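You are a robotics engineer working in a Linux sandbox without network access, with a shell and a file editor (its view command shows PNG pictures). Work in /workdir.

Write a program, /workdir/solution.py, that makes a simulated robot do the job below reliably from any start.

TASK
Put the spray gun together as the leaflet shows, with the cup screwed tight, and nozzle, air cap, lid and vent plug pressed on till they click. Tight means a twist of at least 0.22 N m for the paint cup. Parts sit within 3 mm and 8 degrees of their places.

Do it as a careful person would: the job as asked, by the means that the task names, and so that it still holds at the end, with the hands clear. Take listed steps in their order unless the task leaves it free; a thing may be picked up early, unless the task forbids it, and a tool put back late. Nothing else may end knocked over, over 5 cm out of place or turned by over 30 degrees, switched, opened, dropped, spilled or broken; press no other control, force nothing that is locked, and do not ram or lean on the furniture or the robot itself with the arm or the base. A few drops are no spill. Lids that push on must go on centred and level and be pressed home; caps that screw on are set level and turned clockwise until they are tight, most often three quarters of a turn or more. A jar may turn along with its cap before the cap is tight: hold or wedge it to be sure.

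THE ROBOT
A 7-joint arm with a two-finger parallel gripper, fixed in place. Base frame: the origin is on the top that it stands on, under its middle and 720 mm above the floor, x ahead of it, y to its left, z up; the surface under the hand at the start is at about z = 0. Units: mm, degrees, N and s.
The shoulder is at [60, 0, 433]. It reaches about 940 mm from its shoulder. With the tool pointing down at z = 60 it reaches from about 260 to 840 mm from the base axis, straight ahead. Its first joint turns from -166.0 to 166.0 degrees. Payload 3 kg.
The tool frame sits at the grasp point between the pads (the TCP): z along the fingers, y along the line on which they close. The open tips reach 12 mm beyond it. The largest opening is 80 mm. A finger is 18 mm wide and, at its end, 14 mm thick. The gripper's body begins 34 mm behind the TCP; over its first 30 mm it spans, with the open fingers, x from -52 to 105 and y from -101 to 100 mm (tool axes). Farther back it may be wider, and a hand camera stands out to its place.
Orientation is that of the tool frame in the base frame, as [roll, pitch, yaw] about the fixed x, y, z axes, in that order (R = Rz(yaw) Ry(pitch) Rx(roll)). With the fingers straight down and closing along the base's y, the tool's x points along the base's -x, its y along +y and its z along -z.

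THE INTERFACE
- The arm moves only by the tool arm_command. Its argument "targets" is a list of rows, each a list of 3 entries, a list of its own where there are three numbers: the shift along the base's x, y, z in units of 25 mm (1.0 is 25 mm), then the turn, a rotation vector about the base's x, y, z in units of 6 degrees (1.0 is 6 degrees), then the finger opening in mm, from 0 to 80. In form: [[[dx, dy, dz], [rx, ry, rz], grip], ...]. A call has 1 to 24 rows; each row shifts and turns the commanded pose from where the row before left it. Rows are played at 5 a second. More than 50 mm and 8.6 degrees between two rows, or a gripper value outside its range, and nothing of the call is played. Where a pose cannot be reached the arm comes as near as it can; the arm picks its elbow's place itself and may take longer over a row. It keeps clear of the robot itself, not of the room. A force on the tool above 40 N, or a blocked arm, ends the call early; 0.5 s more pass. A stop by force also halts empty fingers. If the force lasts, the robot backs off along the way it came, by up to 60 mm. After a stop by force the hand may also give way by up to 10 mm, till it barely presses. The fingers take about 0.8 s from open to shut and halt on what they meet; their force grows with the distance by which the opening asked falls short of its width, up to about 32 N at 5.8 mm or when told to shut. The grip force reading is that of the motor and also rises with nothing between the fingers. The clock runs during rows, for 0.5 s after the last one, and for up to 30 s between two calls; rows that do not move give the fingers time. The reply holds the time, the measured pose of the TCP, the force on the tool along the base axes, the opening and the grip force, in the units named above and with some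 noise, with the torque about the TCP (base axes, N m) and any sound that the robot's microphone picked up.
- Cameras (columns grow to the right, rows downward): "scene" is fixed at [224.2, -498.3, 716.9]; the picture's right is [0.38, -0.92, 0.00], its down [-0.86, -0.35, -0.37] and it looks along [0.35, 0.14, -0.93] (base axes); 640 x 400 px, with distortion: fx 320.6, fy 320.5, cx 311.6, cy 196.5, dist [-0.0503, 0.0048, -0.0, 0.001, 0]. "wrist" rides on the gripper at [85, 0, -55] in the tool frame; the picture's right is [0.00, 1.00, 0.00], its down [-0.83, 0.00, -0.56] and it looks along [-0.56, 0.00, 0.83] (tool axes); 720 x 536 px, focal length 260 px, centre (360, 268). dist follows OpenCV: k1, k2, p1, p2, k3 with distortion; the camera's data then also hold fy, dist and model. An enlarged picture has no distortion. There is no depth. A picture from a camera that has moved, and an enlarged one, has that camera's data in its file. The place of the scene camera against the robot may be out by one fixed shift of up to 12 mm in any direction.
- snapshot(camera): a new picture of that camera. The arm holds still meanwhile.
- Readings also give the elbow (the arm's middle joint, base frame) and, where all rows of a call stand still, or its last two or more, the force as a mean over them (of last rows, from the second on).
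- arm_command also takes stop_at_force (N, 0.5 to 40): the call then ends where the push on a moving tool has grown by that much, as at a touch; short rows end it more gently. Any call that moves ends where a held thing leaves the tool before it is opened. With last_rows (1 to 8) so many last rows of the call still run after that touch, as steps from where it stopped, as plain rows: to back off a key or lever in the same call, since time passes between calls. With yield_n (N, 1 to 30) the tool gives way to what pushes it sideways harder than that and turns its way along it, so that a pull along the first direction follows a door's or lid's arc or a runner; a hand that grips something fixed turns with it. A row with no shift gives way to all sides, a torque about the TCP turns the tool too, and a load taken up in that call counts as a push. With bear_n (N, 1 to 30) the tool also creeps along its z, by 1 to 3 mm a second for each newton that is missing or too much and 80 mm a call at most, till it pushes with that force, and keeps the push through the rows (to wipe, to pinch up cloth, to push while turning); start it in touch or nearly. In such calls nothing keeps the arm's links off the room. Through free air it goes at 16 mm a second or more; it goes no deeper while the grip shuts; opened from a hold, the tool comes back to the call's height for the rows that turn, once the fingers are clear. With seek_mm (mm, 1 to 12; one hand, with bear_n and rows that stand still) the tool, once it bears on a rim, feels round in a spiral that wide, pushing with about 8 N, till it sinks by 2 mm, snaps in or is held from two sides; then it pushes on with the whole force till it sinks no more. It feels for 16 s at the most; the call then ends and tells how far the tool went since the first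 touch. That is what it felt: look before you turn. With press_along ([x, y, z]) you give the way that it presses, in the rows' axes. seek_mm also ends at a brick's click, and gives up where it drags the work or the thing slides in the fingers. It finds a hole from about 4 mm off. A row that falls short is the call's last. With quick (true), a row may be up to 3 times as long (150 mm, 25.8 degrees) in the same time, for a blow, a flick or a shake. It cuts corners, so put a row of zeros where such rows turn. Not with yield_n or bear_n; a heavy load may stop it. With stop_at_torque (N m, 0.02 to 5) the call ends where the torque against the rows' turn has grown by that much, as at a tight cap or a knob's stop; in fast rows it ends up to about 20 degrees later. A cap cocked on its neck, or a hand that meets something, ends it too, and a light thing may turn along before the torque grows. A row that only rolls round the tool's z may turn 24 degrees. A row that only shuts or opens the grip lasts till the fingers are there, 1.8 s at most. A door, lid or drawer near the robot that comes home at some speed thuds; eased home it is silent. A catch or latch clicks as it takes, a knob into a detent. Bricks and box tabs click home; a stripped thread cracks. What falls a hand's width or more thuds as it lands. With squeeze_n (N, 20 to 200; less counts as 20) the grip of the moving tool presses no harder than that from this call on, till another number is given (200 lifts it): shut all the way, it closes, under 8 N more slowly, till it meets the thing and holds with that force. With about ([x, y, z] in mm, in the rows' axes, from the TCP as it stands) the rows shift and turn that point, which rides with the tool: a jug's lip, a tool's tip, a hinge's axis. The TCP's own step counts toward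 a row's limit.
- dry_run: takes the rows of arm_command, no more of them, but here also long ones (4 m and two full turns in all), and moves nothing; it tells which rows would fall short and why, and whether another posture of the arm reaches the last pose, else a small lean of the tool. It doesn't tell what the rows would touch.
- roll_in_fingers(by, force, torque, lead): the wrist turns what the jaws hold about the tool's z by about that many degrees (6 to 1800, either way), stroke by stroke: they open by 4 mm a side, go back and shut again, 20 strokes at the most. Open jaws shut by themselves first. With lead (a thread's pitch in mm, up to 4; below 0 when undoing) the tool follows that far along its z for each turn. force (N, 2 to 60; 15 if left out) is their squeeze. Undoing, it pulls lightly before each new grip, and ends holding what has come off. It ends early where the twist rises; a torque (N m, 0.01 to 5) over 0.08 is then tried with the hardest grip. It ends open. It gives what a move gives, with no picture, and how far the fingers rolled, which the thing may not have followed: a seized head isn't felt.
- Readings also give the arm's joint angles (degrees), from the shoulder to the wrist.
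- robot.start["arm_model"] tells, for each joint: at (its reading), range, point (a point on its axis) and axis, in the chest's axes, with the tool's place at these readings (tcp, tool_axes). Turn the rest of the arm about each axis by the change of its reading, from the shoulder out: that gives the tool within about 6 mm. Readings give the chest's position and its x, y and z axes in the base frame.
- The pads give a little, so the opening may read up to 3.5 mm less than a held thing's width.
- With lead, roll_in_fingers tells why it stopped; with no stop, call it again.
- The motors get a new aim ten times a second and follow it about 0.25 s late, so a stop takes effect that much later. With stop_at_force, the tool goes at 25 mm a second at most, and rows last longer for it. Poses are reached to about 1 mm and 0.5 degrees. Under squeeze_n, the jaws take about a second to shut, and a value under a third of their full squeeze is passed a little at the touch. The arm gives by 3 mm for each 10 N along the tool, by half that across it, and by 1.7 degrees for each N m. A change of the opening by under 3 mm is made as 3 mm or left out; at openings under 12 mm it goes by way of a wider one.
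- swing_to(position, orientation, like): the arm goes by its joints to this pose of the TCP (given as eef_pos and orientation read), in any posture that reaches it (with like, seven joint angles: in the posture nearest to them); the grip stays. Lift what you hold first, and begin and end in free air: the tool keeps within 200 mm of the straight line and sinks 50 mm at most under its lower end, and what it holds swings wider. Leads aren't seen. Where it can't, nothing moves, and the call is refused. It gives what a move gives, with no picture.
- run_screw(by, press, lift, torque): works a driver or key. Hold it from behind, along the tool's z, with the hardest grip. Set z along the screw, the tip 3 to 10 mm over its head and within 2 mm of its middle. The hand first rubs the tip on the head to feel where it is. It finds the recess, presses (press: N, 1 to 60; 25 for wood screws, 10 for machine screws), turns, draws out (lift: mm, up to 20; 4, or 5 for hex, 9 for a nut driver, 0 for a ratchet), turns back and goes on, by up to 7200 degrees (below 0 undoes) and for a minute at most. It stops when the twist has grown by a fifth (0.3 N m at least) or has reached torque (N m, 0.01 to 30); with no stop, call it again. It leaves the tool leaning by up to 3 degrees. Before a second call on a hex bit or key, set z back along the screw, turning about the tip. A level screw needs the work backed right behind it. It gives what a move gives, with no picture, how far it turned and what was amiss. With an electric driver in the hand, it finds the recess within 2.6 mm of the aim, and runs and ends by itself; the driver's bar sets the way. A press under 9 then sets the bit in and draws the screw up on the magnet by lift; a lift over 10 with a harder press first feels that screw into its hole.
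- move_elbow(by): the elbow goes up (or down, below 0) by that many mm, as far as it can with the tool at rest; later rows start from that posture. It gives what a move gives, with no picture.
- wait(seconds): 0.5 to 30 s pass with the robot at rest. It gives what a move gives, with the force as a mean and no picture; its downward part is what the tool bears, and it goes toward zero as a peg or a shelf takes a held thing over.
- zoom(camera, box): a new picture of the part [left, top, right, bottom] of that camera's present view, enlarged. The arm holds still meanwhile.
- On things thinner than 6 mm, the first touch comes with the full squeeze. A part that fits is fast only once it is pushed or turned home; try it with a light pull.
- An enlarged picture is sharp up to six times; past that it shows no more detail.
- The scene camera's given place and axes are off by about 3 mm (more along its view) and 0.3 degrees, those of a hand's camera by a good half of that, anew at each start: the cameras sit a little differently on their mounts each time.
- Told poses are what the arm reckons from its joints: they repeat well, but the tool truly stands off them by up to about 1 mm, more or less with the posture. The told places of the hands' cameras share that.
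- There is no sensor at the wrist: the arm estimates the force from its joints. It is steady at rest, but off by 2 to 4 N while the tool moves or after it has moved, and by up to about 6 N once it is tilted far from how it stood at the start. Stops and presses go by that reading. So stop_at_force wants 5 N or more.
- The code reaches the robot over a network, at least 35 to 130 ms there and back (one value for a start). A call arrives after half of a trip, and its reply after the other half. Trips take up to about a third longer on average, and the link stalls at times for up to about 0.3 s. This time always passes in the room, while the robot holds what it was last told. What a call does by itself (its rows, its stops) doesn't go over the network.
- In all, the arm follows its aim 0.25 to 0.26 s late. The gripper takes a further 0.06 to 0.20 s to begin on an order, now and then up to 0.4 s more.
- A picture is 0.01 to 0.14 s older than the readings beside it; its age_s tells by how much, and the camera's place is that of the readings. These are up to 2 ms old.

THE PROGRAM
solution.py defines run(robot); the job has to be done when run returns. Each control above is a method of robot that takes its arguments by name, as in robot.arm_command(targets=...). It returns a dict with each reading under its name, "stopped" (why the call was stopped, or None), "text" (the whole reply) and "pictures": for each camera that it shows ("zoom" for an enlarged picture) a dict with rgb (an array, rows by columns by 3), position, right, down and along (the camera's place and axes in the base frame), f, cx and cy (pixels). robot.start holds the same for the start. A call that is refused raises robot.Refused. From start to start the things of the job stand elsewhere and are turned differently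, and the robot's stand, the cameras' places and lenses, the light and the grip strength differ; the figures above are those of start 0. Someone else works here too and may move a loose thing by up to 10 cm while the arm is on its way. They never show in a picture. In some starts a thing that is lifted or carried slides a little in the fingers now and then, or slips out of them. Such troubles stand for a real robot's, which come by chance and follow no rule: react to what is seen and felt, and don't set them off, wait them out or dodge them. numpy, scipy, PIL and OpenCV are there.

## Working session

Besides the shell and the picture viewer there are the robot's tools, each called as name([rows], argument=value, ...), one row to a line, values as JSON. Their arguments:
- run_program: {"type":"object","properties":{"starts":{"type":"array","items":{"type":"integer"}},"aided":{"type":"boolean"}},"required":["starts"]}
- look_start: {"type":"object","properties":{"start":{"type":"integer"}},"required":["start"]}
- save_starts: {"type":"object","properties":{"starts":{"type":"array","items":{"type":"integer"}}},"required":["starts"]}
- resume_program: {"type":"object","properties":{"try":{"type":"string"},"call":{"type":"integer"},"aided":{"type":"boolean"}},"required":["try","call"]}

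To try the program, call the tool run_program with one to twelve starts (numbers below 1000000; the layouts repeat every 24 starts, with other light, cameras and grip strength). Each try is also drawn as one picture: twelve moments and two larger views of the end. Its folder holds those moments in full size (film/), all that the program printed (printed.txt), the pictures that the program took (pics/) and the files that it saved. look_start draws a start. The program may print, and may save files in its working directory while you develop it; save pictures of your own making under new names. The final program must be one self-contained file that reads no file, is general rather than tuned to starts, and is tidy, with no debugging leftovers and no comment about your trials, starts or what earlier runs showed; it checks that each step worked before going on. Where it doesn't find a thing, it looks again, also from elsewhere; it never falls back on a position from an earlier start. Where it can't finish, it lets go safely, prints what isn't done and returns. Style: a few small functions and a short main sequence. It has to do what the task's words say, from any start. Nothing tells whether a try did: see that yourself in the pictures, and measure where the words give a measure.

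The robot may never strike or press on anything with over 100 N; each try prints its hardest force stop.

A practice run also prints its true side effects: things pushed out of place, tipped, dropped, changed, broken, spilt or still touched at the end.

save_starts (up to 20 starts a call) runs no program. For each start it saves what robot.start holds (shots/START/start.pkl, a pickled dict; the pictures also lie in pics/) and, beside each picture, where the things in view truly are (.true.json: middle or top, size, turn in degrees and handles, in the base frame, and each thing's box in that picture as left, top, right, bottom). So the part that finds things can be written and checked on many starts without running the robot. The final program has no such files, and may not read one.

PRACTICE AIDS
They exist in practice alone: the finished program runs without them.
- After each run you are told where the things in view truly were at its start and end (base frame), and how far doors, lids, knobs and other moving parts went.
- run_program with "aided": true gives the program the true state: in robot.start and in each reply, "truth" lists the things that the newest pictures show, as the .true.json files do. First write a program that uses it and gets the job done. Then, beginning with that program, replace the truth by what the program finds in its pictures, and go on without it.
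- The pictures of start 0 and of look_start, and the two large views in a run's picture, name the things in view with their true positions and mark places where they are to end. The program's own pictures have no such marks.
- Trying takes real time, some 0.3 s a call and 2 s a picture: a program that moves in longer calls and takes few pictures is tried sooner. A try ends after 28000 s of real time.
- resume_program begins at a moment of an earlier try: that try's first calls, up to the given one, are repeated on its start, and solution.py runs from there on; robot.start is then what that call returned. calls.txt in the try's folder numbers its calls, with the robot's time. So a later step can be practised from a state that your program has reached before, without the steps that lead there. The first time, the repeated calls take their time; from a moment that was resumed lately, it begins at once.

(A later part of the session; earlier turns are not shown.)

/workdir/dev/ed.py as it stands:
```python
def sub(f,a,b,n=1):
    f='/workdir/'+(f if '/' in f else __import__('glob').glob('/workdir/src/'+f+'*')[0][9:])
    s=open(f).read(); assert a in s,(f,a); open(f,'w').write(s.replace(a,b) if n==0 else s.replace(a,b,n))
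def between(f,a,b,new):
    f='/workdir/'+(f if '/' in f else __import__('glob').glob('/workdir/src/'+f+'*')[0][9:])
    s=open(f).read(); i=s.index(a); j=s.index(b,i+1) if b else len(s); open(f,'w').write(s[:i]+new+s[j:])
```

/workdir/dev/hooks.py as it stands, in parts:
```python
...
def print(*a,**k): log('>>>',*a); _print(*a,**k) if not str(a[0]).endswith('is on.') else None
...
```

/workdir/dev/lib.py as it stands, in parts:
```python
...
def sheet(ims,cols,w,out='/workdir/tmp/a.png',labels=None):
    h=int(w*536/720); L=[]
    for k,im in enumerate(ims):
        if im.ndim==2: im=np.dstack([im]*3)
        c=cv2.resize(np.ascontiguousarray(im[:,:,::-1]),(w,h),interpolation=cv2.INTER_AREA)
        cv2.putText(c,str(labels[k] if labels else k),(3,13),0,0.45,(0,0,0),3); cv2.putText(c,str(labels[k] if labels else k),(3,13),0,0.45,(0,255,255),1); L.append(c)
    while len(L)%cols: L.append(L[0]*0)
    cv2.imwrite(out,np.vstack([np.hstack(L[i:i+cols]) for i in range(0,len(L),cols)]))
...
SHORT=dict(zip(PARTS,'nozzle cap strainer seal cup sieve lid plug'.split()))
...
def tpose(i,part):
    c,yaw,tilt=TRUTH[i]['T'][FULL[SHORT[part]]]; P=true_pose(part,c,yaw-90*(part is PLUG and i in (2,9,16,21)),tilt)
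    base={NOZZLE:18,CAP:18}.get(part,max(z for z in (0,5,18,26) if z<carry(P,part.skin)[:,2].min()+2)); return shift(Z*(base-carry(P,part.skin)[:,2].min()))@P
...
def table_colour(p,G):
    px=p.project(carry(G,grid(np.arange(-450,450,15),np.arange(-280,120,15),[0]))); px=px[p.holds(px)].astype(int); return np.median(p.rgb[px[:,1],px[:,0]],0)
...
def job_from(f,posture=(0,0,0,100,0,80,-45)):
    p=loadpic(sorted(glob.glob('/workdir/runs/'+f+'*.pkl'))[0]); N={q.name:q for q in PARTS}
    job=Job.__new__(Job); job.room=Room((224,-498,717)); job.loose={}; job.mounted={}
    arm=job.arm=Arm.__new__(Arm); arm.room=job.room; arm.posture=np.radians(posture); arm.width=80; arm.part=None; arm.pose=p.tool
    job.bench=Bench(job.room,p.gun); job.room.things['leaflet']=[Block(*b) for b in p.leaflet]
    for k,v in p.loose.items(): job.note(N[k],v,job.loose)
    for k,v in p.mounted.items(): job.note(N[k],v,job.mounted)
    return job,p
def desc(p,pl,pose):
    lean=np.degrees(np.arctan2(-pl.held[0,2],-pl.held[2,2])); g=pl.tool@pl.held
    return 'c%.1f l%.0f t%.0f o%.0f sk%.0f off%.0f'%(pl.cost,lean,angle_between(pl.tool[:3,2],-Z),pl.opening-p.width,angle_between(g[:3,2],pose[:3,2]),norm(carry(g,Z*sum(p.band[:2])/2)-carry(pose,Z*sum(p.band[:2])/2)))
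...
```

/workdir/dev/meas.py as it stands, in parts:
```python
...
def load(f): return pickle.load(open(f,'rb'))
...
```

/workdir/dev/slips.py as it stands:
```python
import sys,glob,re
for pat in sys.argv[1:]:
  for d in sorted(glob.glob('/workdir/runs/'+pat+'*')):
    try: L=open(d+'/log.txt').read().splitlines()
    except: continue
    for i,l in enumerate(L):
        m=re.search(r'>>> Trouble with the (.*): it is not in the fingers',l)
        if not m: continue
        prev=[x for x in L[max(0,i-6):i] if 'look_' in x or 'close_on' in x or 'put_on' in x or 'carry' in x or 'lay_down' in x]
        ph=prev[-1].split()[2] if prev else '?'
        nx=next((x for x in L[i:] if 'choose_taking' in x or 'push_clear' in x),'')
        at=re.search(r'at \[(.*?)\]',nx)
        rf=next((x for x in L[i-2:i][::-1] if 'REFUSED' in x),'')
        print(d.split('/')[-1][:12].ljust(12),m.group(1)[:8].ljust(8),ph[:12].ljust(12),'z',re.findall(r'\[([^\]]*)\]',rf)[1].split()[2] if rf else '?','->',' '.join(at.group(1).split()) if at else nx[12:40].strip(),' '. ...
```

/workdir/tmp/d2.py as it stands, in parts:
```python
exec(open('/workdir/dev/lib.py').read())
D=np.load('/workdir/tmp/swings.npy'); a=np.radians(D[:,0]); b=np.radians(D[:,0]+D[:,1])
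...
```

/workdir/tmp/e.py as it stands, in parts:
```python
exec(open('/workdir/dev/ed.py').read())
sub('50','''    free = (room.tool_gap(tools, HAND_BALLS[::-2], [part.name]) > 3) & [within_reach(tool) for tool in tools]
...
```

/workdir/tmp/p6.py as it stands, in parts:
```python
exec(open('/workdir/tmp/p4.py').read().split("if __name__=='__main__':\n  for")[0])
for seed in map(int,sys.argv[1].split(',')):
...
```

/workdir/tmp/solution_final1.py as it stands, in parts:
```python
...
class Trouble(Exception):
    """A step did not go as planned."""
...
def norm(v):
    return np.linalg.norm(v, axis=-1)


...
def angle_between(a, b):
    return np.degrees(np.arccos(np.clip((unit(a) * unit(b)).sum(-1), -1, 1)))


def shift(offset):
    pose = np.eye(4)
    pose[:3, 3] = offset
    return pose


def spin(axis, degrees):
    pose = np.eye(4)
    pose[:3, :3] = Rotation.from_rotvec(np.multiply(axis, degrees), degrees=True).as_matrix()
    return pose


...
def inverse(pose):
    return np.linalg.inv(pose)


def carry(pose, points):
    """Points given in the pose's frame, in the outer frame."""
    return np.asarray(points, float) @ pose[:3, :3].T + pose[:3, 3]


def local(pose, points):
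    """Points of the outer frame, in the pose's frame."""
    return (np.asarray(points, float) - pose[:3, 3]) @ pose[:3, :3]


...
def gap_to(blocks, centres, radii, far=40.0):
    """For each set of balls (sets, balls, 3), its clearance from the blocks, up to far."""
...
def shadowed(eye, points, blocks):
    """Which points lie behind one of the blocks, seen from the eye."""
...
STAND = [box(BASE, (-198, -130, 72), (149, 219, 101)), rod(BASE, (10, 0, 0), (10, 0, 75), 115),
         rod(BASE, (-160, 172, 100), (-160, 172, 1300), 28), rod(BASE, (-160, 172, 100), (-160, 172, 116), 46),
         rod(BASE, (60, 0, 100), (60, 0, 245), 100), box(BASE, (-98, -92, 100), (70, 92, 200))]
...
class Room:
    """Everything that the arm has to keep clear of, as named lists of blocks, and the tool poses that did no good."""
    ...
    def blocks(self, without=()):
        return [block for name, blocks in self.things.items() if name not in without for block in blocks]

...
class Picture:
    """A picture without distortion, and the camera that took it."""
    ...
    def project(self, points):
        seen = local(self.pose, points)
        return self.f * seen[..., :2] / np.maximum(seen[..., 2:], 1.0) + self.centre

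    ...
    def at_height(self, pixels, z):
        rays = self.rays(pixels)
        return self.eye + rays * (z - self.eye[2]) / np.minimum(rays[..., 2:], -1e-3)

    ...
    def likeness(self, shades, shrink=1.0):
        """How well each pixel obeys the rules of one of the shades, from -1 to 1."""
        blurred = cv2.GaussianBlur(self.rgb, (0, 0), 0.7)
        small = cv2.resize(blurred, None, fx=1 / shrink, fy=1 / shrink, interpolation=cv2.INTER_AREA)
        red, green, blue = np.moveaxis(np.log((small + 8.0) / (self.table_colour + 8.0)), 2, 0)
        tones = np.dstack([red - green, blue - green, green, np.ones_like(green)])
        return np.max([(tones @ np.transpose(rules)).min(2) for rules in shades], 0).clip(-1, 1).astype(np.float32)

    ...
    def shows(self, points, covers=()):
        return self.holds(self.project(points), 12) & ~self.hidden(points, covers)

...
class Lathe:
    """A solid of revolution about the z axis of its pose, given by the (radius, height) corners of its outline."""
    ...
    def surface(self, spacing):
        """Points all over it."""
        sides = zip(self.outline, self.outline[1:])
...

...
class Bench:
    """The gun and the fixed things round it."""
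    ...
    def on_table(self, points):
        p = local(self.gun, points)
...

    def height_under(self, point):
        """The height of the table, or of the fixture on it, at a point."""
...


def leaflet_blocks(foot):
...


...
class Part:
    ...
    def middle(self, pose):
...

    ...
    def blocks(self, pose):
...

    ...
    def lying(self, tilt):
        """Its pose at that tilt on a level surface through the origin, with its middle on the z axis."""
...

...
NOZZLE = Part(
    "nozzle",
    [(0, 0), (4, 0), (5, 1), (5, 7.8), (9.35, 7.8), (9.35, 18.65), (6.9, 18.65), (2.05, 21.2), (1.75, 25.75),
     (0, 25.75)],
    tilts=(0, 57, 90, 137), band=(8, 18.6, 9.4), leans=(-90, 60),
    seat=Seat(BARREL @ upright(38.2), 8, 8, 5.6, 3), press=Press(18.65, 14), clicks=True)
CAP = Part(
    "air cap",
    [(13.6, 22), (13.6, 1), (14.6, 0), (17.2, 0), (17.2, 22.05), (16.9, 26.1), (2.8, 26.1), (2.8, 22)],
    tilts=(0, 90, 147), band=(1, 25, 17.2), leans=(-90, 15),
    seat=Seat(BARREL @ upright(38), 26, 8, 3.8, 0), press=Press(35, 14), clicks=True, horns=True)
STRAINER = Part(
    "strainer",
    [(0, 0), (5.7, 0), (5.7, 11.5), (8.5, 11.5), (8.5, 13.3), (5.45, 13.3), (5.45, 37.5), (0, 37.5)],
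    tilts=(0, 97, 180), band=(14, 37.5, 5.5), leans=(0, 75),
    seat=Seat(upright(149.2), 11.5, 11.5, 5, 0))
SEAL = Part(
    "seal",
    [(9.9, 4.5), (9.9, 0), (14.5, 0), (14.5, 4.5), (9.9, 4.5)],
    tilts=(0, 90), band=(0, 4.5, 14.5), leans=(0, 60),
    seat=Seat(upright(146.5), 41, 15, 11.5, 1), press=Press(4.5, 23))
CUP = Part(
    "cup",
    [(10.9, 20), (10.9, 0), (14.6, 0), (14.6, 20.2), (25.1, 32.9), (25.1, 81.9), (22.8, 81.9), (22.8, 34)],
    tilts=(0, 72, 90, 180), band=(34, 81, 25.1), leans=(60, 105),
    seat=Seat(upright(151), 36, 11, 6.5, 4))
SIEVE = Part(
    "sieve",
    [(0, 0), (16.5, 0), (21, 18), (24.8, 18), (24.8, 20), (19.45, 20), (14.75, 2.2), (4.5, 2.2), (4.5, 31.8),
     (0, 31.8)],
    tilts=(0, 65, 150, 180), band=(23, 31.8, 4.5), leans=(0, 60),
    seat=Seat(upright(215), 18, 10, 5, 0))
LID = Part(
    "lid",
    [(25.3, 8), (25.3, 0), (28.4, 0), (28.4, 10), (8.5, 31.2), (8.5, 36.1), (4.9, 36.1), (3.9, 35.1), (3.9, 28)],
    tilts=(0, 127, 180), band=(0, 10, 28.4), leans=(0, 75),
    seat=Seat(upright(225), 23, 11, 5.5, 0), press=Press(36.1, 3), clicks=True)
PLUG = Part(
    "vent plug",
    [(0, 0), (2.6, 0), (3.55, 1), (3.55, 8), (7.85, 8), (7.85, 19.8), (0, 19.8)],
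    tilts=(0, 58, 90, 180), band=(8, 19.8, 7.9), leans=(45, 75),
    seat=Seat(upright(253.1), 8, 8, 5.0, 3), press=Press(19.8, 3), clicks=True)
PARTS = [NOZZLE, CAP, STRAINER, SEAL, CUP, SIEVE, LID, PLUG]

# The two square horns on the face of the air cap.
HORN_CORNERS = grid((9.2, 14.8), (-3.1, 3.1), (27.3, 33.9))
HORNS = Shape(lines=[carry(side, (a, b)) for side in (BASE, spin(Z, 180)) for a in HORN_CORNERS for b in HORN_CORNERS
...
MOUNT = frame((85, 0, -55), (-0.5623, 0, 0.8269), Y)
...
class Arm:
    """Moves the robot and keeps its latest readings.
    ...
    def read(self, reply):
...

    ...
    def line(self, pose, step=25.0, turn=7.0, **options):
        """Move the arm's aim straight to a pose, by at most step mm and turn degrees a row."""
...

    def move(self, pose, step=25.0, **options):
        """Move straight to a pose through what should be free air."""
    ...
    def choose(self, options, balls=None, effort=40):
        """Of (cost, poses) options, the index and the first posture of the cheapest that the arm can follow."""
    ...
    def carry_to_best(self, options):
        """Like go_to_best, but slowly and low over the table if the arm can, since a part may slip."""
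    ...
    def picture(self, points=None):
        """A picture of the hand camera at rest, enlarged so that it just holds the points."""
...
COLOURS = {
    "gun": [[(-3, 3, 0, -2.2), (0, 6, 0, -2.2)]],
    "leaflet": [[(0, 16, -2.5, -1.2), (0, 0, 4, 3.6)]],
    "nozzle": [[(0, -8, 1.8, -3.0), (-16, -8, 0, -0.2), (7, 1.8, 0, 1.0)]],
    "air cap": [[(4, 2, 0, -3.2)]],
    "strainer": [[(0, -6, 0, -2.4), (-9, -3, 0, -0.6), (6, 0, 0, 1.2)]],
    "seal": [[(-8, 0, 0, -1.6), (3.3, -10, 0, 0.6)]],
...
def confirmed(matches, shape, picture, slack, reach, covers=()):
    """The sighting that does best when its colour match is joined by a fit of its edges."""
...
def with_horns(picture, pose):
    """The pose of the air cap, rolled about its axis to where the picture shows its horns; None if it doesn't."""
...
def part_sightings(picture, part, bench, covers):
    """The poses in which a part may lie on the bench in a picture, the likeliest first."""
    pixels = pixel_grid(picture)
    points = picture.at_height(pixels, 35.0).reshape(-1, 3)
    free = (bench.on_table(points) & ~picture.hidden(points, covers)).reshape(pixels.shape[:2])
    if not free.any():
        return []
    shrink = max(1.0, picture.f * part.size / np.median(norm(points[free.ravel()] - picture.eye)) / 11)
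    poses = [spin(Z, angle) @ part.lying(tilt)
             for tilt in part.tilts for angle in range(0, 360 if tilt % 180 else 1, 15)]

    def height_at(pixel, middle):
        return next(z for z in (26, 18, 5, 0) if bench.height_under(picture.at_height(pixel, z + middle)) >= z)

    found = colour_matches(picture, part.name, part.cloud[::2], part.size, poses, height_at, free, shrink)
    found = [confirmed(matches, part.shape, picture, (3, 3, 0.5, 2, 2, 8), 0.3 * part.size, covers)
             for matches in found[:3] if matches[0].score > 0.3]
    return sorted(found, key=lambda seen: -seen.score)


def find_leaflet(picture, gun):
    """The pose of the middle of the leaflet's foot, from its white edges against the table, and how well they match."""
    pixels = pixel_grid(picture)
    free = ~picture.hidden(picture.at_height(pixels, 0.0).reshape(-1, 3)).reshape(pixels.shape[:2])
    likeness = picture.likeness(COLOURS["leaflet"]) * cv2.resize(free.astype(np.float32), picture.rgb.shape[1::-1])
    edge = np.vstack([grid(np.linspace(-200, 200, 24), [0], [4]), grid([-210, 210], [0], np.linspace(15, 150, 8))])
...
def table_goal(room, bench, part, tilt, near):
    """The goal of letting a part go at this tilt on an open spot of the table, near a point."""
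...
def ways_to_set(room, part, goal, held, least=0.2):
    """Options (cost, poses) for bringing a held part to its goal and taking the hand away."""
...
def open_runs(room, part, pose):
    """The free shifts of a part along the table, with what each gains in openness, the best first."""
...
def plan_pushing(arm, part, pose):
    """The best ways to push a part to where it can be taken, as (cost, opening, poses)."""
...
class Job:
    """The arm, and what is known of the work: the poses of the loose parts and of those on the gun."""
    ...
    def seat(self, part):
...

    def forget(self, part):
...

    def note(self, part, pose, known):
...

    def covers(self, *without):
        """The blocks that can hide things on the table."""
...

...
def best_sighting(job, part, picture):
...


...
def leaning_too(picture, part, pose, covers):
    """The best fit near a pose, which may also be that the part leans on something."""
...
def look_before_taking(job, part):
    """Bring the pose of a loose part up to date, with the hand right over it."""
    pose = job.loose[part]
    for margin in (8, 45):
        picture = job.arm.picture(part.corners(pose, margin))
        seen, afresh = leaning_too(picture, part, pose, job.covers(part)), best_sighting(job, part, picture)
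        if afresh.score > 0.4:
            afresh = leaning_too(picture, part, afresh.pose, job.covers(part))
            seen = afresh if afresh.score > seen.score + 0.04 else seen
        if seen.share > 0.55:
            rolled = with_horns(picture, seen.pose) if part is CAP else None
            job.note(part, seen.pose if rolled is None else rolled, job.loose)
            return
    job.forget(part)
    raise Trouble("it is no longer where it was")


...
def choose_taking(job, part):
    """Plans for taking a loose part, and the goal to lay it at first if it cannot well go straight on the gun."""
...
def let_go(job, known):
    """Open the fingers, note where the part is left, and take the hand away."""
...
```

View /workdir/tmp/a.png

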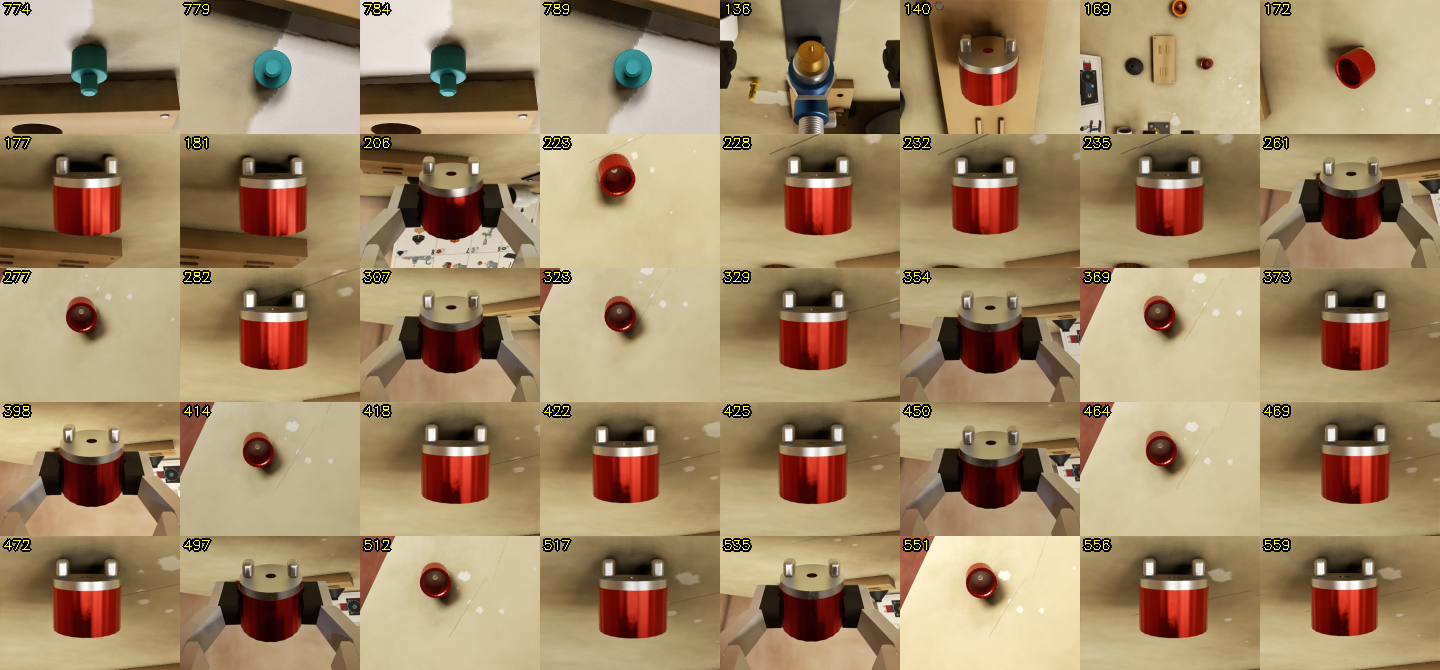

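```bash
cd /workdir
cat dev/lib.py
```

```text
import glob,pickle,os,sys,time
for _f in sorted(glob.glob('/workdir/src/*.py'))+['/workdir/dev/truthtab.py']:
    exec(compile(open(_f).read(),_f,'exec'))
np.set_printoptions(precision=2,suppress=True,linewidth=200)
def loadpic(f):
    d=pickle.load(open(f,'rb')); p=Picture.__new__(Picture); p.__dict__.update(d)
    if p.rgb.ndim<3: p.rgb=cv2.imdecode(p.rgb,1)
    return p
def pic(i,name): return loadpic(f'/workdir/data/{i}/{name}.pkl')
def gun_true(i): return shift(TRUTH[i]['O'])@spin(Z,TRUTH[i]['a'])
FULL={'nozzle':'fluid nozzle','cap':'air cap','strainer':'paint strainer','seal':'cup seal','cup':'paint cup','sieve':'cup sieve','lid':'cup lid','plug':'vent plug'}
def sheet(ims,cols,w,out='/workdir/tmp/a.png',labels=None):
    h=int(w*536/720); L=[]
    for k,im in enumerate(ims):
        if im.ndim==2: im=np.dstack([im]*3)
        c=cv2.resize(np.ascontiguousarray(im[:,:,::-1]),(w,h),interpolation=cv2.INTER_AREA)
        cv2.putText(c,str(labels[k] if labels else k),(3,13),0,0.45,(0,0,0),3); cv2.putText(c,str(labels[k] if labels else k),(3,13),0,0.45,(0,255,255),1); L.append(c)
    while len(L)%cols: L.append(L[0]*0)
    cv2.imwrite(out,np.vstack([np.hstack(L[i:i+cols]) for i in range(0,len(L),cols)]))
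def overlay(p,items,covers=(),gamma=1.0,up=1):
    im=(255*(p.rgb/255.)**gamma).astype(np.uint8).copy()
    if up>1: im=cv2.resize(im,None,fx=up,fy=up,interpolation=cv2.INTER_CUBIC)
    for k,(shape,pose) in enumerate(items):
        P,T=shape.edges(local(pose,p.eye)); P=carry(pose,P); ok=~p.hidden(P,covers)
        for (x,y) in (p.project(P[ok])+0.5)*up-0.5:
            if abs(x)<5000 and abs(y)<5000: cv2.circle(im,(int(x*16),int(y*16)),20,[(255,0,255),(0,255,0),(0,255,255)][k%3],-1,cv2.LINE_AA,4)
    return im
if os.path.exists('/workdir/data/mounts.pkl'): MOUNTS=pickle.load(open('/workdir/data/mounts.pkl','rb'))
def cpic(i,name):
    p=pic(i,name); p.pose=p.tool@MOUNTS[i][0]; return p
def wire(p,blocks,im=None,col=(255,0,255),gamma=0.8):
    if im is None: im=(255*(p.rgb/255.)**gamma).astype(np.uint8).copy()
    for b in blocks:
        if b.round:
            a=np.linspace(0,2*np.pi,25); L=[np.column_stack([np.cos(a),np.sin(a),0*a+s])*b.half for s in(-1,1)]
        else:
            C=grid([-1,1],[-1,1],[-1,1]); L=[np.array([c,d])*b.half for c in C for d in C if (c!=d).sum()==1 and c.sum()<d.sum()]
        for l in L:
            W=carry(b.pose,l)
            if local(p.pose,W)[:,2].min()>5: cv2.polylines(im,[(p.project(W)*16).astype(np.int32)],False,col,1,cv2.LINE_AA,4)
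    return im
SHORT=dict(zip(PARTS,'nozzle cap strainer seal cup sieve lid plug'.split()))
def true_pose(part,c,yaw,tilt):
    z=Z if tilt<45 else heading(yaw+(-90 if part is NOZZLE else 180))
    P=frame(c,z,np.cross(Z,z) if tilt>=45 else X); return P@shift((0,0,-part.length/2))
def tpose(i,part):
    c,yaw,tilt=TRUTH[i]['T'][FULL[SHORT[part]]]; P=true_pose(part,c,yaw-90*(part is PLUG and i in (2,9,16,21)),tilt)
    base={NOZZLE:18,CAP:18}.get(part,max(z for z in (0,5,18,26) if z<carry(P,part.skin)[:,2].min()+2)); return shift(Z*(base-carry(P,part.skin)[:,2].min()))@P
def leaflet_true(i):
    c,yaw,_=TRUTH[i]['T']['spray gun leaflet']; return shift((c[0],c[1],0))@spin(Z,yaw)
def scatter(sets,xr,yr,size=(760,760)):
    im=np.full((size[1],size[0],3),255,np.uint8); f=lambda x,y:(((x-xr[0])/(xr[1]-xr[0])*size[0]),((yr[1]-y)/(yr[1]-yr[0])*size[1]))
    for x in np.arange(np.ceil(xr[0]*2)/2,xr[1],0.5): a=int(f(x,0)[0]); im[:,a]=220; cv2.putText(im,'%.1f'%x,(a+2,size[1]-5),0,0.4,(0,0,0))
    for y in np.arange(np.ceil(yr[0]*2)/2,yr[1],0.5): a=min(int(f(0,y)[1]),size[1]-1); im[a]=220; cv2.putText(im,'%.1f'%y,(2,a-2),0,0.4,(0,0,0))
    for (x,y,c) in sets:
        a,b=f(x,y); ok=(a>0)&(a<size[0]-2)&(b>0)&(b<size[1]-2); im[b[ok].astype(int),a[ok].astype(int)]=c[::-1]; im[b[ok].astype(int)+1,a[ok].astype(int)]=c[::-1]
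    return im
def table_colour(p,G):
    px=p.project(carry(G,grid(np.arange(-450,450,15),np.arange(-280,120,15),[0]))); px=px[p.holds(px)].astype(int); return np.median(p.rgb[px[:,1],px[:,0]],0)
_tc={}
def cpic(i,name):
    p=pic(i,name); p.pose=p.tool@MOUNTS[i][0]
    if i not in _tc: _tc[i]=table_colour(pic(i,'survey0'),MOUNTS[i][1])
    p.table_colour=_tc[i]; return p
if os.path.exists('/workdir/data/leaflets.pkl'): LEAF=pickle.load(open('/workdir/data/leaflets.pkl','rb'))
def job_from(f,posture=(0,0,0,100,0,80,-45)):
    p=loadpic(sorted(glob.glob('/workdir/runs/'+f+'*.pkl'))[0]); N={q.name:q for q in PARTS}
    job=Job.__new__(Job); job.room=Room((224,-498,717)); job.loose={}; job.mounted={}
    arm=job.arm=Arm.__new__(Arm); arm.room=job.room; arm.posture=np.radians(posture); arm.width=80; arm.part=None; arm.pose=p.tool
    job.bench=Bench(job.room,p.gun); job.room.things['leaflet']=[Block(*b) for b in p.leaflet]
    for k,v in p.loose.items(): job.note(N[k],v,job.loose)
    for k,v in p.mounted.items(): job.note(N[k],v,job.mounted)
    return job,p
def desc(p,pl,pose):
    lean=np.degrees(np.arctan2(-pl.held[0,2],-pl.held[2,2])); g=pl.tool@pl.held
    return 'c%.1f l%.0f t%.0f o%.0f sk%.0f off%.0f'%(pl.cost,lean,angle_between(pl.tool[:3,2],-Z),pl.opening-p.width,angle_between(g[:3,2],pose[:3,2]),norm(carry(g,Z*sum(p.band[:2])/2)-carry(pose,Z*sum(p.band[:2])/2)))
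def topview(room,centre,span=300,extra=(),size=600):
    im=np.full((size,size,3),255,np.uint8); f=lambda P:np.column_stack([(P[:,0]-centre[0])/span*size+size/2,size/2-(P[:,1]-centre[1])/span*size])
    for n,bl in room.things.items():
        if n in('table','wall'): continue
        for b in bl:
            a=np.linspace(0,2*np.pi,24)
            P=np.vstack([np.column_stack([np.cos(a),np.sin(a),0*a+s])*b.half for s in(-1,1)]) if b.round else grid([-1,1],[-1,1],[-1,1])*b.half
            W=carry(b.pose,P); z=W[:,2].max(); cv2.polylines(im,[cv2.convexHull(f(W).astype(np.int32))],True,(0,0,int(min(255,z*2))),1)
    for P,c in extra:
        for x,y in f(P): cv2.circle(im,(int(x),int(y)),1,c,-1)
    return im
```

```bash
cd /workdir; export OMP_NUM_THREADS=1 OPENBLAS_NUM_THREADS=1; cat > tmp/c1.py <<'E'
exec(open('/workdir/dev/lib.py').read())
true=shift((457,-253,0.5)); ims=[]; n=0; hit=0
_cm=colour_matches
def colour_matches(*a):
    global LAST
    LAST=r=_cm(*a); return r
for k in range(27,75):
    fs=glob.glob('/workdir/runs/040_start125/v%03d_survey.pkl'%k)
    if not fs: continue
    job,p=job_from('040_start125/v%03d'%k)
    m=CAP.middle(true)
    if not p.shows(m[None],job.covers())[0]: continue
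    t=time.time(); s=part_sightings(p,CAP,job.bench,job.covers())
    near=[ms[0] for ms in LAST if norm(CAP.middle(ms[0].pose)-m)<30]
    print(k,'ang %.0f'%angle_between(p.eye-m,Z),'match',['%.2f t%.0f'%(x.score,angle_between(x.pose[:3,2],Z)) for x in near],['%.2f/%.2f d%.0f t%.0f'%(x.score,x.share,norm(CAP.middle(x.pose)-m),angle_between(x.pose[:3,2],Z)) for x in s],'%.1fs'%(time.time()-t))
    c=p.project(m).astype(int); L=p.likeness(COLOURS['air cap']); 
    cut=lambda im:cv2.getRectSubPix(im,(94,70),(float(c[0]),float(c[1])))
    ims+=[cut(p.rgb),cut((127*(L+1)).astype(np.uint8))]
sheet(ims[:32],8,140)
E
python3 tmp/c1.py
```

```text
27 ang 9 match [] [] 0.2s
28 ang 38 match ['0.24 t90'] [] 0.2s
29 ang 32 match ['0.17 t90'] [] 0.2s
30 ang 15 match [] [] 0.1s
34 ang 30 match [] [] 0.1s
36 ang 20 match [] [] 0.2s
40 ang 38 match [] [] 0.1s
42 ang 26 match [] [] 0.2s
43 ang 22 match [] [] 0.1s
44 ang 14 match [] [] 0.1s
50 ang 20 match [] [] 0.1s
52 ang 17 match [] [] 0.2s
58 ang 23 match [] [] 0.2s
59 ang 16 match [] [] 0.1s
60 ang 26 match ['0.09 t147'] [] 0.1s
62 ang 14 match [] [] 0.1s
67 ang 23 match [] [] 0.1s
69 ang 38 match [] [] 0.2s
72 ang 11 match [] [] 0.1s
74 ang 23 match [] [] 0.2s
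```

View /workdir/tmp/a.png

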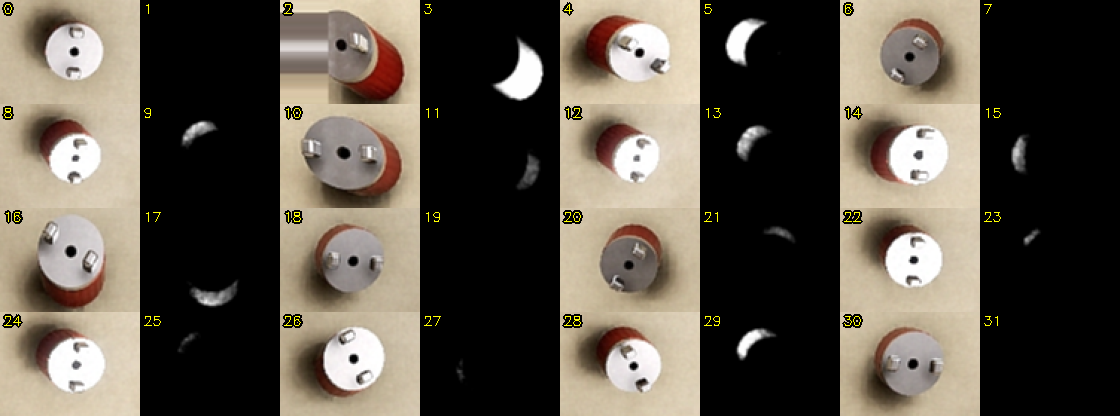

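```bash
cd /workdir; export OMP_NUM_THREADS=1 OPENBLAS_NUM_THREADS=1; python3 - <<'E'
exec(open('/workdir/dev/ed.py').read())
sub('45','''    "strainer": [[''','''    "bare face": [[(0, 16, 0, -1.4), (0, -6, 0, 3.4), (0, 0, 3, 4.2), (6, 0, 0, 2.0)]],
    "strainer": [[''')
between('45','''    poses = [spin(Z, angle) @ part.lying(tilt)''','''    return sorted(found, key=lambda seen: -seen.score)''','''
    def height_at(pixel, middle):
        return next(z for z in (26, 18, 5, 0) if bench.height_under(picture.at_height(pixel, z + middle)) >= z)

    def by_colour(name, cloud, tilts):
        poses = [spin(Z, angle) @ part.lying(tilt) for tilt in tilts for angle in range(0, 360 if tilt % 180 else 1, 15)]
        patches = colour_matches(picture, name, cloud, part.size, poses, height_at, free, shrink)
        return [confirmed(matches, part.shape, picture, (3, 3, 0.5, 2, 2, 8), 0.3 * part.size, covers)
                for matches in patches[:3] if matches[0].score > 0.3]

    found = by_colour(part.name, part.cloud[::2], part.tilts)
    if part is CAP:
        found += [seen for seen in by_colour("bare face", CAP_FACE, [0]) if with_horns(picture, seen.pose) is not None]
''')
sub('39','# The two square horns on the face of the air cap.\n','# The bare face of the air cap, which hides its colour from above, and the two square horns on it.\nCAP_FACE = Lathe([(0, 26.1), (16.9, 26.1), (17.2, 22)]).surface(0.8)\n')
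E
python3 tmp/c1.py
cat >> dev/lib.py <<'E'
def runpic(run,n,colour=None):
    import json
    f=glob.glob('/workdir/runs/%s/pics/%03d_*.json'%(run,n))[0]; d=json.load(open(f)); d['rgb']=cv2.imread(f[:-4]+'png')[:,:,::-1]
    p=Picture(d); p.tool=p.pose@inverse(MOUNT); p.opening=80
    if colour is not None: p.table_colour=colour
    return p
def bare_job(gun,leaflet=None):
    job=Job.__new__(Job); job.room=Room((224,-498,717)); job.loose={}; job.mounted={}
    arm=job.arm=Arm.__new__(Arm); arm.room=job.room; arm.posture=np.radians((0,0,0,100,0,80,-45)); arm.width=80; arm.part=None
    job.bench=Bench(job.room,gun)
    if leaflet is not None: job.room.things['leaflet']=leaflet_blocks(leaflet)
    return job
E
cat > tmp/p1.py <<'E'
exec(open('/workdir/dev/lib.py').read())
job=bare_job(MOUNTS[5][1],LEAF[5]); R='039_start125'
col=table_colour(runpic(R,int(glob.glob('/workdir/runs/'+R+'/pics/0[01]*_wrist.png')[-1].split('/')[-1][:3])),job.bench.gun) 
fs=[f for f in sorted(glob.glob('/workdir/runs/'+R+'/pics/0[01]*_wrist.png'))]; col=table_colour(runpic(R,int(fs[-1].split('/')[-1][:3])),job.bench.gun)
pose=shift((412,106,0.5))@PLUG.lying(180); job.note(PLUG,pose,job.loose)
d=lambda s:'%.2f/%.2f %s t%.0f'%(s.score,s.share,PLUG.middle(s.pose).round(1),angle_between(s.pose[:3,2],Z))
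print(local(job.bench.gun,pose[:3,3]))
for n in (774,779,784,789):
    p=runpic(R,n,col); pose=job.loose[PLUG]
    a=leaning_too(p,PLUG,pose,job.covers(PLUG)); b=best_sighting(job,PLUG,p); c=leaning_too(p,PLUG,b.pose,job.covers(PLUG))
    print(n,'view %.0f'%angle_between(p.eye-PLUG.middle(pose),Z),d(a),'|',d(b),'|',d(c))
    job.note(PLUG,(c if c.score>a.score+0.04 else a).pose,job.loose)
E
python3 tmp/p1.py
```

```text
27 ang 9 match ['0.86 t0'] ['0.88/0.89 d2 t4'] 0.7s
28 ang 38 match [] [] 0.9s
29 ang 32 match ['0.77 t0'] ['0.73/0.72 d1 t0'] 0.8s
30 ang 15 match ['0.54 t0'] ['0.74/0.84 d1 t1'] 0.7s
34 ang 30 match ['0.74 t0'] ['0.74/0.74 d2 t0'] 0.7s
36 ang 20 match ['0.64 t0'] ['0.71/0.74 d1 t0'] 0.7s
40 ang 38 match ['0.61 t0'] ['0.68/0.72 d2 t2'] 0.8s
42 ang 26 match ['0.78 t0'] ['0.75/0.73 d2 t1'] 0.7s
43 ang 22 match ['0.79 t0'] ['0.72/0.69 d1 t1'] 0.7s
44 ang 14 match ['0.73 t0'] ['0.77/0.79 d1 t0'] 0.8s
50 ang 20 match ['0.40 t0'] ['0.68/0.81 d1 t0'] 0.6s
52 ang 17 match ['0.84 t0'] ['0.80/0.78 d2 t0'] 0.7s
58 ang 23 match ['0.72 t0'] ['0.75/0.77 d2 t0'] 0.7s
59 ang 16 match ['0.86 t0'] ['0.79/0.75 d2 t1'] 0.7s
60 ang 26 match ['0.78 t0'] ['0.75/0.74 d2 t0'] 0.6s
62 ang 14 match ['0.72 t0'] ['0.77/0.79 d1 t0'] 0.7s
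67 ang 23 match ['0.75 t0'] ['0.71/0.69 d2 t1'] 0.7s
69 ang 38 match ['0.59 t0'] ['0.68/0.72 d3 t1'] 0.7s
72 ang 11 match ['0.53 t0'] ['0.71/0.80 d1 t0'] 0.7s
74 ang 23 match ['0.48 t0'] ['0.67/0.77 d1 t0'] 0.7s
[-234.11   68.1    20.3 ]
774 view 62 1.35/0.88 [411.8 104.5  10.5] t180 | 0.86/0.90 [410.8 103.6   9.8] t179 | 1.37/0.90 [410.8 103.6   9.9] t179
779 view 4 1.34/0.86 [413.2 105.9  10.5] t180 | 0.91/0.96 [413.3 106.2   9.8] t0 | 1.39/0.96 [413.3 106.3   9.8] t0
784 view 62 0.85/0.53 [417.5 109.4  10.4] t16 | 0.87/0.90 [410.1 103.2   9.7] t179 | 1.38/0.90 [410.2 103.3   9.8] t179
789 view 4 1.33/0.84 [413.  106.1   9.8] t179 | 0.91/0.96 [413.1 106.4   9.8] t1 | 1.39/0.96 [413.1 106.5   9.8] t1
```

```bash
cd /workdir; export OMP_NUM_THREADS=1 OPENBLAS_NUM_THREADS=1; python3 - <<'E'
exec(open('/workdir/dev/ed.py').read())
sub('60','''            seen = afresh if afresh.score > seen.score + 0.04 else seen''','''            seen = afresh if afresh.score > seen.score + (0.12 if seen.share > 0.75 else 0.04) else seen''')
E
cat > tmp/u1.py <<'E'
exec(open('/workdir/dev/lib.py').read())
def setup(i,part):
    job=bare_job(MOUNTS[i][1],LEAF[i]); k=PARTS.index(part)
    for p in PARTS[:k]: job.note(p,job.seat(p),job.mounted)
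    for p in PARTS[k+1:]: job.note(p,tpose(i,p),job.loose)
    return job
if __name__=='__main__':
  job=setup(6,CAP); job.note(SIEVE,shift((459,464,0))@SIEVE.lying(0),job.loose); G=job.bench.gun
  for tilt,yaw in ((147,0),(147,90),(147,180),(147,270),(90,0),(90,90),(90,180),(0,0)):
    pose=G@shift((12.7,2.8,5.5))@spin(Z,yaw)@CAP.lying(tilt); job.note(CAP,pose,job.loose); t=time.time()
    try: pl,g=choose_taking(job,CAP); r=('MOVE ' if g else 'direct ')+desc(CAP,pl[0],pose)
    except NoWay: r='noway'
    runs=open_runs(job.room,CAP,pose); P=plan_pushing(job.arm,CAP,pose)
    print(tilt,yaw,CAP.middle(pose)[2].round(),r,'runs',len(runs),[(round(g,1),(m@G[:3,:3]).round()[:2].tolist()) for g,m in runs[:3]],'push',[(round(c,1),o,((p[3]-p[1])[:3,3]@G[:3,:3]).round()[:2].tolist()) for c,o,p in P[:1]],'%.0fs'%(time.time()-t))
E
python3 tmp/u1.py
```

```text
147 0 22.0 noway runs 57 [(np.float64(9.5), [31.0, -116.0]), (np.float64(9.5), [60.0, -104.0]), (np.float64(9.3), [-0.0, -120.0])] push [] 30s
147 90 22.0 noway runs 58 [(np.float64(9.5), [31.0, -116.0]), (np.float64(9.5), [60.0, -104.0]), (np.float64(9.3), [-0.0, -120.0])] push [] 28s
147 180 22.0 noway runs 57 [(np.float64(9.5), [31.0, -116.0]), (np.float64(9.5), [60.0, -104.0]), (np.float64(9.3), [-0.0, -120.0])] push [] 27s
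147 270 22.0 noway runs 57 [(np.float64(9.5), [31.0, -116.0]), (np.float64(9.5), [60.0, -104.0]), (np.float64(9.3), [-0.0, -120.0])] push [] 29s
90 0 23.0 noway runs 56 [(np.float64(9.4), [31.0, -116.0]), (np.float64(9.4), [60.0, -104.0]), (np.float64(9.2), [-0.0, -120.0])] push [(np.float64(3.6), 80, [26.0, 15.0])] 14s
90 90 23.0 noway runs 56 [(np.float64(9.4), [31.0, -116.0]), (np.float64(9.4), [60.0, -104.0]), (np.float64(9.2), [-0.0, -120.0])] push [(np.float64(3.6), 80, [26.0, 15.0])] 14s
90 180 23.0 noway runs 56 [(np.float64(9.4), [31.0, -116.0]), (np.float64(9.4), [60.0, -104.0]), (np.float64(9.2), [-0.0, -120.0])] push [(np.float64(3.6), 80, [26.0, 15.0])] 15s
0 0 23.0 noway runs 57 [(np.float64(9.3), [31.0, -116.0]), (np.float64(9.3), [60.0, -104.0]), (np.float64(9.1), [-0.0, -120.0])] push [(np.float64(3.6), 80, [26.0, 15.0])] 20s
```

```bash
cd /workdir; export OMP_NUM_THREADS=1 OPENBLAS_NUM_THREADS=1; cat > dev/drops.py <<'E'
# offline recovery test: drops.py MODE SEED0 COUNT  (MODE plate|wide)
exec(open('/workdir/dev/lib.py').read())
def setup(i,part):
    job=bare_job(MOUNTS[i][1],LEAF[i]); k=PARTS.index(part); job.moves=Counter()
    for p in PARTS[:k]: job.note(p,job.seat(p),job.mounted)
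    for p in PARTS[k+1:]: job.note(p,tpose(i,p),job.loose)
    return job
REST={NOZZLE:(0,57,90,90,137),CAP:(0,90,90,90,147),STRAINER:(97,97,97,180),SEAL:(0,),CUP:(72,90,90,90,180),SIEVE:(0,0,0,65,150,180),LID:(0,0,127,180),PLUG:(58,90,90,180)}
def rest(job,part,xy,yaw,tilt,roll):
    pose=shift((xy[0],xy[1],0))@spin(Z,yaw)@part.lying(tilt)@spin(Z,roll)
    return shift(Z*job.bench.height_under(part.middle(pose)))@pose
def case(mode,seed):
    rng=np.random.default_rng(seed); i=int(rng.integers(24)); part=PARTS[seed%8]; job=setup(i,part); G=job.bench.gun
    while True:
        uv=rng.uniform([-130,-45],[60,45]) if mode=='plate' else rng.normal([0,-20],[170,120])
        tilt=rng.choice(REST[part]); pose=rest(job,part,carry(G,(*uv,0)),rng.uniform(0,360),tilt,rng.uniform(0,180) if tilt!=147 else 0)
        if gap_to(job.room.blocks([part.name]),carry(pose,part.skin)[None],np.zeros(len(part.skin)))[0]>-0.2 and job.bench.on_table(pose[:3,3]) and not shadowed(carry(G,(0,-100,500)),pose[None,:3,3],job.room.things['leaflet']+STAND[1:])[0]: break
    job.note(part,pose,job.loose); return job,part,'L%d %s t%d %s'%(i,SHORT[part],tilt,uv.round())
def play(job,part):
    G=job.bench.gun; out=[]; job.arm.part=None
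    for step in range(6):
        pose=job.loose[part]
        try: pl,g=choose_taking(job,part)
        except NoWay:
            P=plan_pushing(job.arm,part,pose)
            if not P: return out+['STUCK']
            mv=(P[0][2][3]-P[0][2][1])[:3,3]; new=shift(mv)@pose; new=shift(Z*(job.bench.height_under(part.middle(new))-carry(new,part.skin)[:,2].min()))@new
            job.note(part,new,job.loose); out.append('push%s'%(mv@G[:3,:3]).round()[:2]); continue
        if not g: return out+['ok %.0f'%pl[0].cost]
        held=pl[0].held
        if part is CAP: held=held@spin(Z,np.degrees(np.arctan2(*(inverse(pl[0].tool@held)@pose)[[1,0],0])))
        job.forget(part); job.moves[part]+=1; job.arm.part,job.arm.held,job.arm.pose=part,held,pl[0].tool
        try: opts=ways_to_lay(job,g)
        except Trouble: return out+['NOLAY']
        new=opts[job.arm.choose(opts)[0][1]][1][2]@held; job.arm.part=None
        t=angle_between(new[:3,2],Z); ts=min(set(REST[part]),key=lambda x:abs(x-t)); z=new[:3,2]; yaw=np.degrees(np.arctan2(z[1],z[0]))
        lvl=spin(Z,yaw)@part.lying(t); roll=np.degrees(np.arctan2(new[:3,0]@lvl[:3,1],new[:3,0]@lvl[:3,0]))
        job.note(part,rest(job,part,part.middle(new),yaw,ts,roll),job.loose); out.append('move%.0f>t%.0f'%(pl[0].cost,t))
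    return out+['LOOP']
if __name__=='__main__':
    for seed in (range(int(sys.argv[2]),int(sys.argv[2])+int(sys.argv[3])) if ',' not in sys.argv[2] else eval(sys.argv[2])):
        job,part,name=case(sys.argv[1],seed); t=time.time(); r=play(job,part)
        print(seed,name,' '.join(r),'%.0fs'%(time.time()-t),flush=True)
E
python3 - <<'E'
exec(open('/workdir/dev/ed.py').read())
between('65','def lay_down','def can_go_on','''def ways_to_lay(job, goal):
    """Options (cost, poses) for laying down the part in the hand: at the goal, else at any tilt, else from higher up."""
    arm, part = job.arm, job.arm.part
    goals = [goal] if goal else []
    goals += [table_goal(job.room, job.bench, part, tilt, arm.pose[:3, 3])
              for tilt in sorted(part.tilts, key=lambda tilt: abs(tilt - angle_between(part.seat.pose[:3, 2], Z)))]
    for drop in (0, 4, 10, 25):
        for goal in goals:
            options = ways_to_set(job.room, part, goal._replace(poses=shift(drop * Z) @ goal.poses), arm.held)
            if arm.choose(options, effort=1):
                return options
    raise Trouble("there is no way to lay it down")


def lay_down(job, goal=None):
    """Lay the part in the hand gently on an open spot of the table."""
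    arm, options = job.arm, ways_to_lay(job, goal)
    tool = options[arm.carry_to_best(options)][1][2]
    arm.move(shift(6 * Z) @ tool, step=5, stop_at_force=10)
    arm.line(shift(-1.5 * Z) @ tool, step=1.5, stop_at_force=6)
    let_go(job, job.loose)


''')
E
(timeout 570 python3 dev/drops.py plate 0 48 > tmp/d_plate.txt 2>&1 & timeout 570 python3 dev/drops.py wide 0 96 > tmp/d_wide.txt 2>&1; wait); echo plate $(wc -l < tmp/d_plate.txt); grep -v " ok " tmp/d_plate.txt; echo wide $(wc -l < tmp/d_wide.txt);  grep -v "\] ok " tmp/d_wide.txt
```

```text
plate 37
1 L11 cap t90 [13.  3.] STUCK 15s
6 L10 lid t180 [-10.  16.] STUCK 37s
7 L22 plug t90 [-34.   5.] STUCK 14s
11 L3 seal t0 [-35.   9.] STUCK 12s
17 L17 cap t90 [-32. -20.] STUCK 12s
25 L12 cap t90 [-24.   1.] STUCK 11s
29 L22 sieve t0 [-34.   2.] STUCK 17s
32 L21 nozzle t0 [-21. -11.] STUCK 14s
wide 96
0 L20 nozzle t90 [-22.  57.] move6>t90 ok 1 3s
2 L20 strainer t97 [-89. -70.] move6>t97 ok 6 4s
5 L16 sieve t150 [-225.  -50.] move8>t60 ok 4 6s
6 L10 lid t180 [-23. 102.] STUCK 28s
7 L22 plug t90 [ 51. -53.] move8>t90 ok 4 3s
9 L10 cap t90 [-16. -66.] NOLAY 3s
10 L18 strainer t180 [-123. -114.] move7>t105 ok 5 7s
13 L21 sieve t180 [-523.   95.] move8>t105 ok 5 9s
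14 L3 lid t180 [-167. -209.] move6>t90 move5>t52 ok 2 26s
21 L7 sieve t150 [ 257. -234.] move9>t60 ok 5 5s
23 L0 plug t58 [-361.   89.] move13>t58 ok 3 9s
26 L20 strainer t97 [-513.  119.] move5>t97 ok 6 1s
31 L13 plug t180 [45. 53.] move8>t105 ok 6 7s
34 L1 strainer t97 [-214.  289.] move13>t97 ok 5 6s
37 L3 sieve t150 [ -78. -178.] move9>t60 ok 5 7s
39 L23 plug t90 [50.  2.] push[   0. -120.] move2>t90 ok 4 16s
42 L2 strainer t180 [-177.   70.] move7>t105 ok 5 7s
45 L22 sieve t150 [45. 44.] move17>t60 ok 4 9s
46 L12 lid t180 [207. -53.] move4>t90 ok 8 7s
50 L18 strainer t180 [-81.  60.] move12>t105 ok 5 10s
55 L23 plug t180 [-506.  -57.] STUCK 16s
60 L4 cup t180 [183. 122.] move7>t90 ok 3 5s
62 L10 lid t180 [-50. -50.] move5>t90 move5>t52 ok 1 26s
66 L22 strainer t180 [-92. -79.] move6>t105 ok 5 8s
69 L1 sieve t150 [177.  97.] move17>t60 ok 5 9s
71 L22 plug t90 [ 88. -33.] move5>t90 ok 4 3s
72 L22 nozzle t137 [-5. 50.] move9>t77 ok 1 11s
74 L4 strainer t180 [35. 68.] move7>t105 ok 5 11s
75 L15 seal t0 [67. 29.] move11>t0 ok 4 11s
76 L13 cup t180 [298.  98.] move4>t90 ok 2 4s
81 L1 cap t90 [ 132. -106.] NOLAY 9s
82 L17 strainer t180 [175. 113.] move8>t105 ok 5 9s
90 L15 strainer t97 [-81. -33.] move13>t97 ok 5 7s
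93 L22 sieve t180 [-138.  121.] push[-21. -21.] STUCK 15s
```

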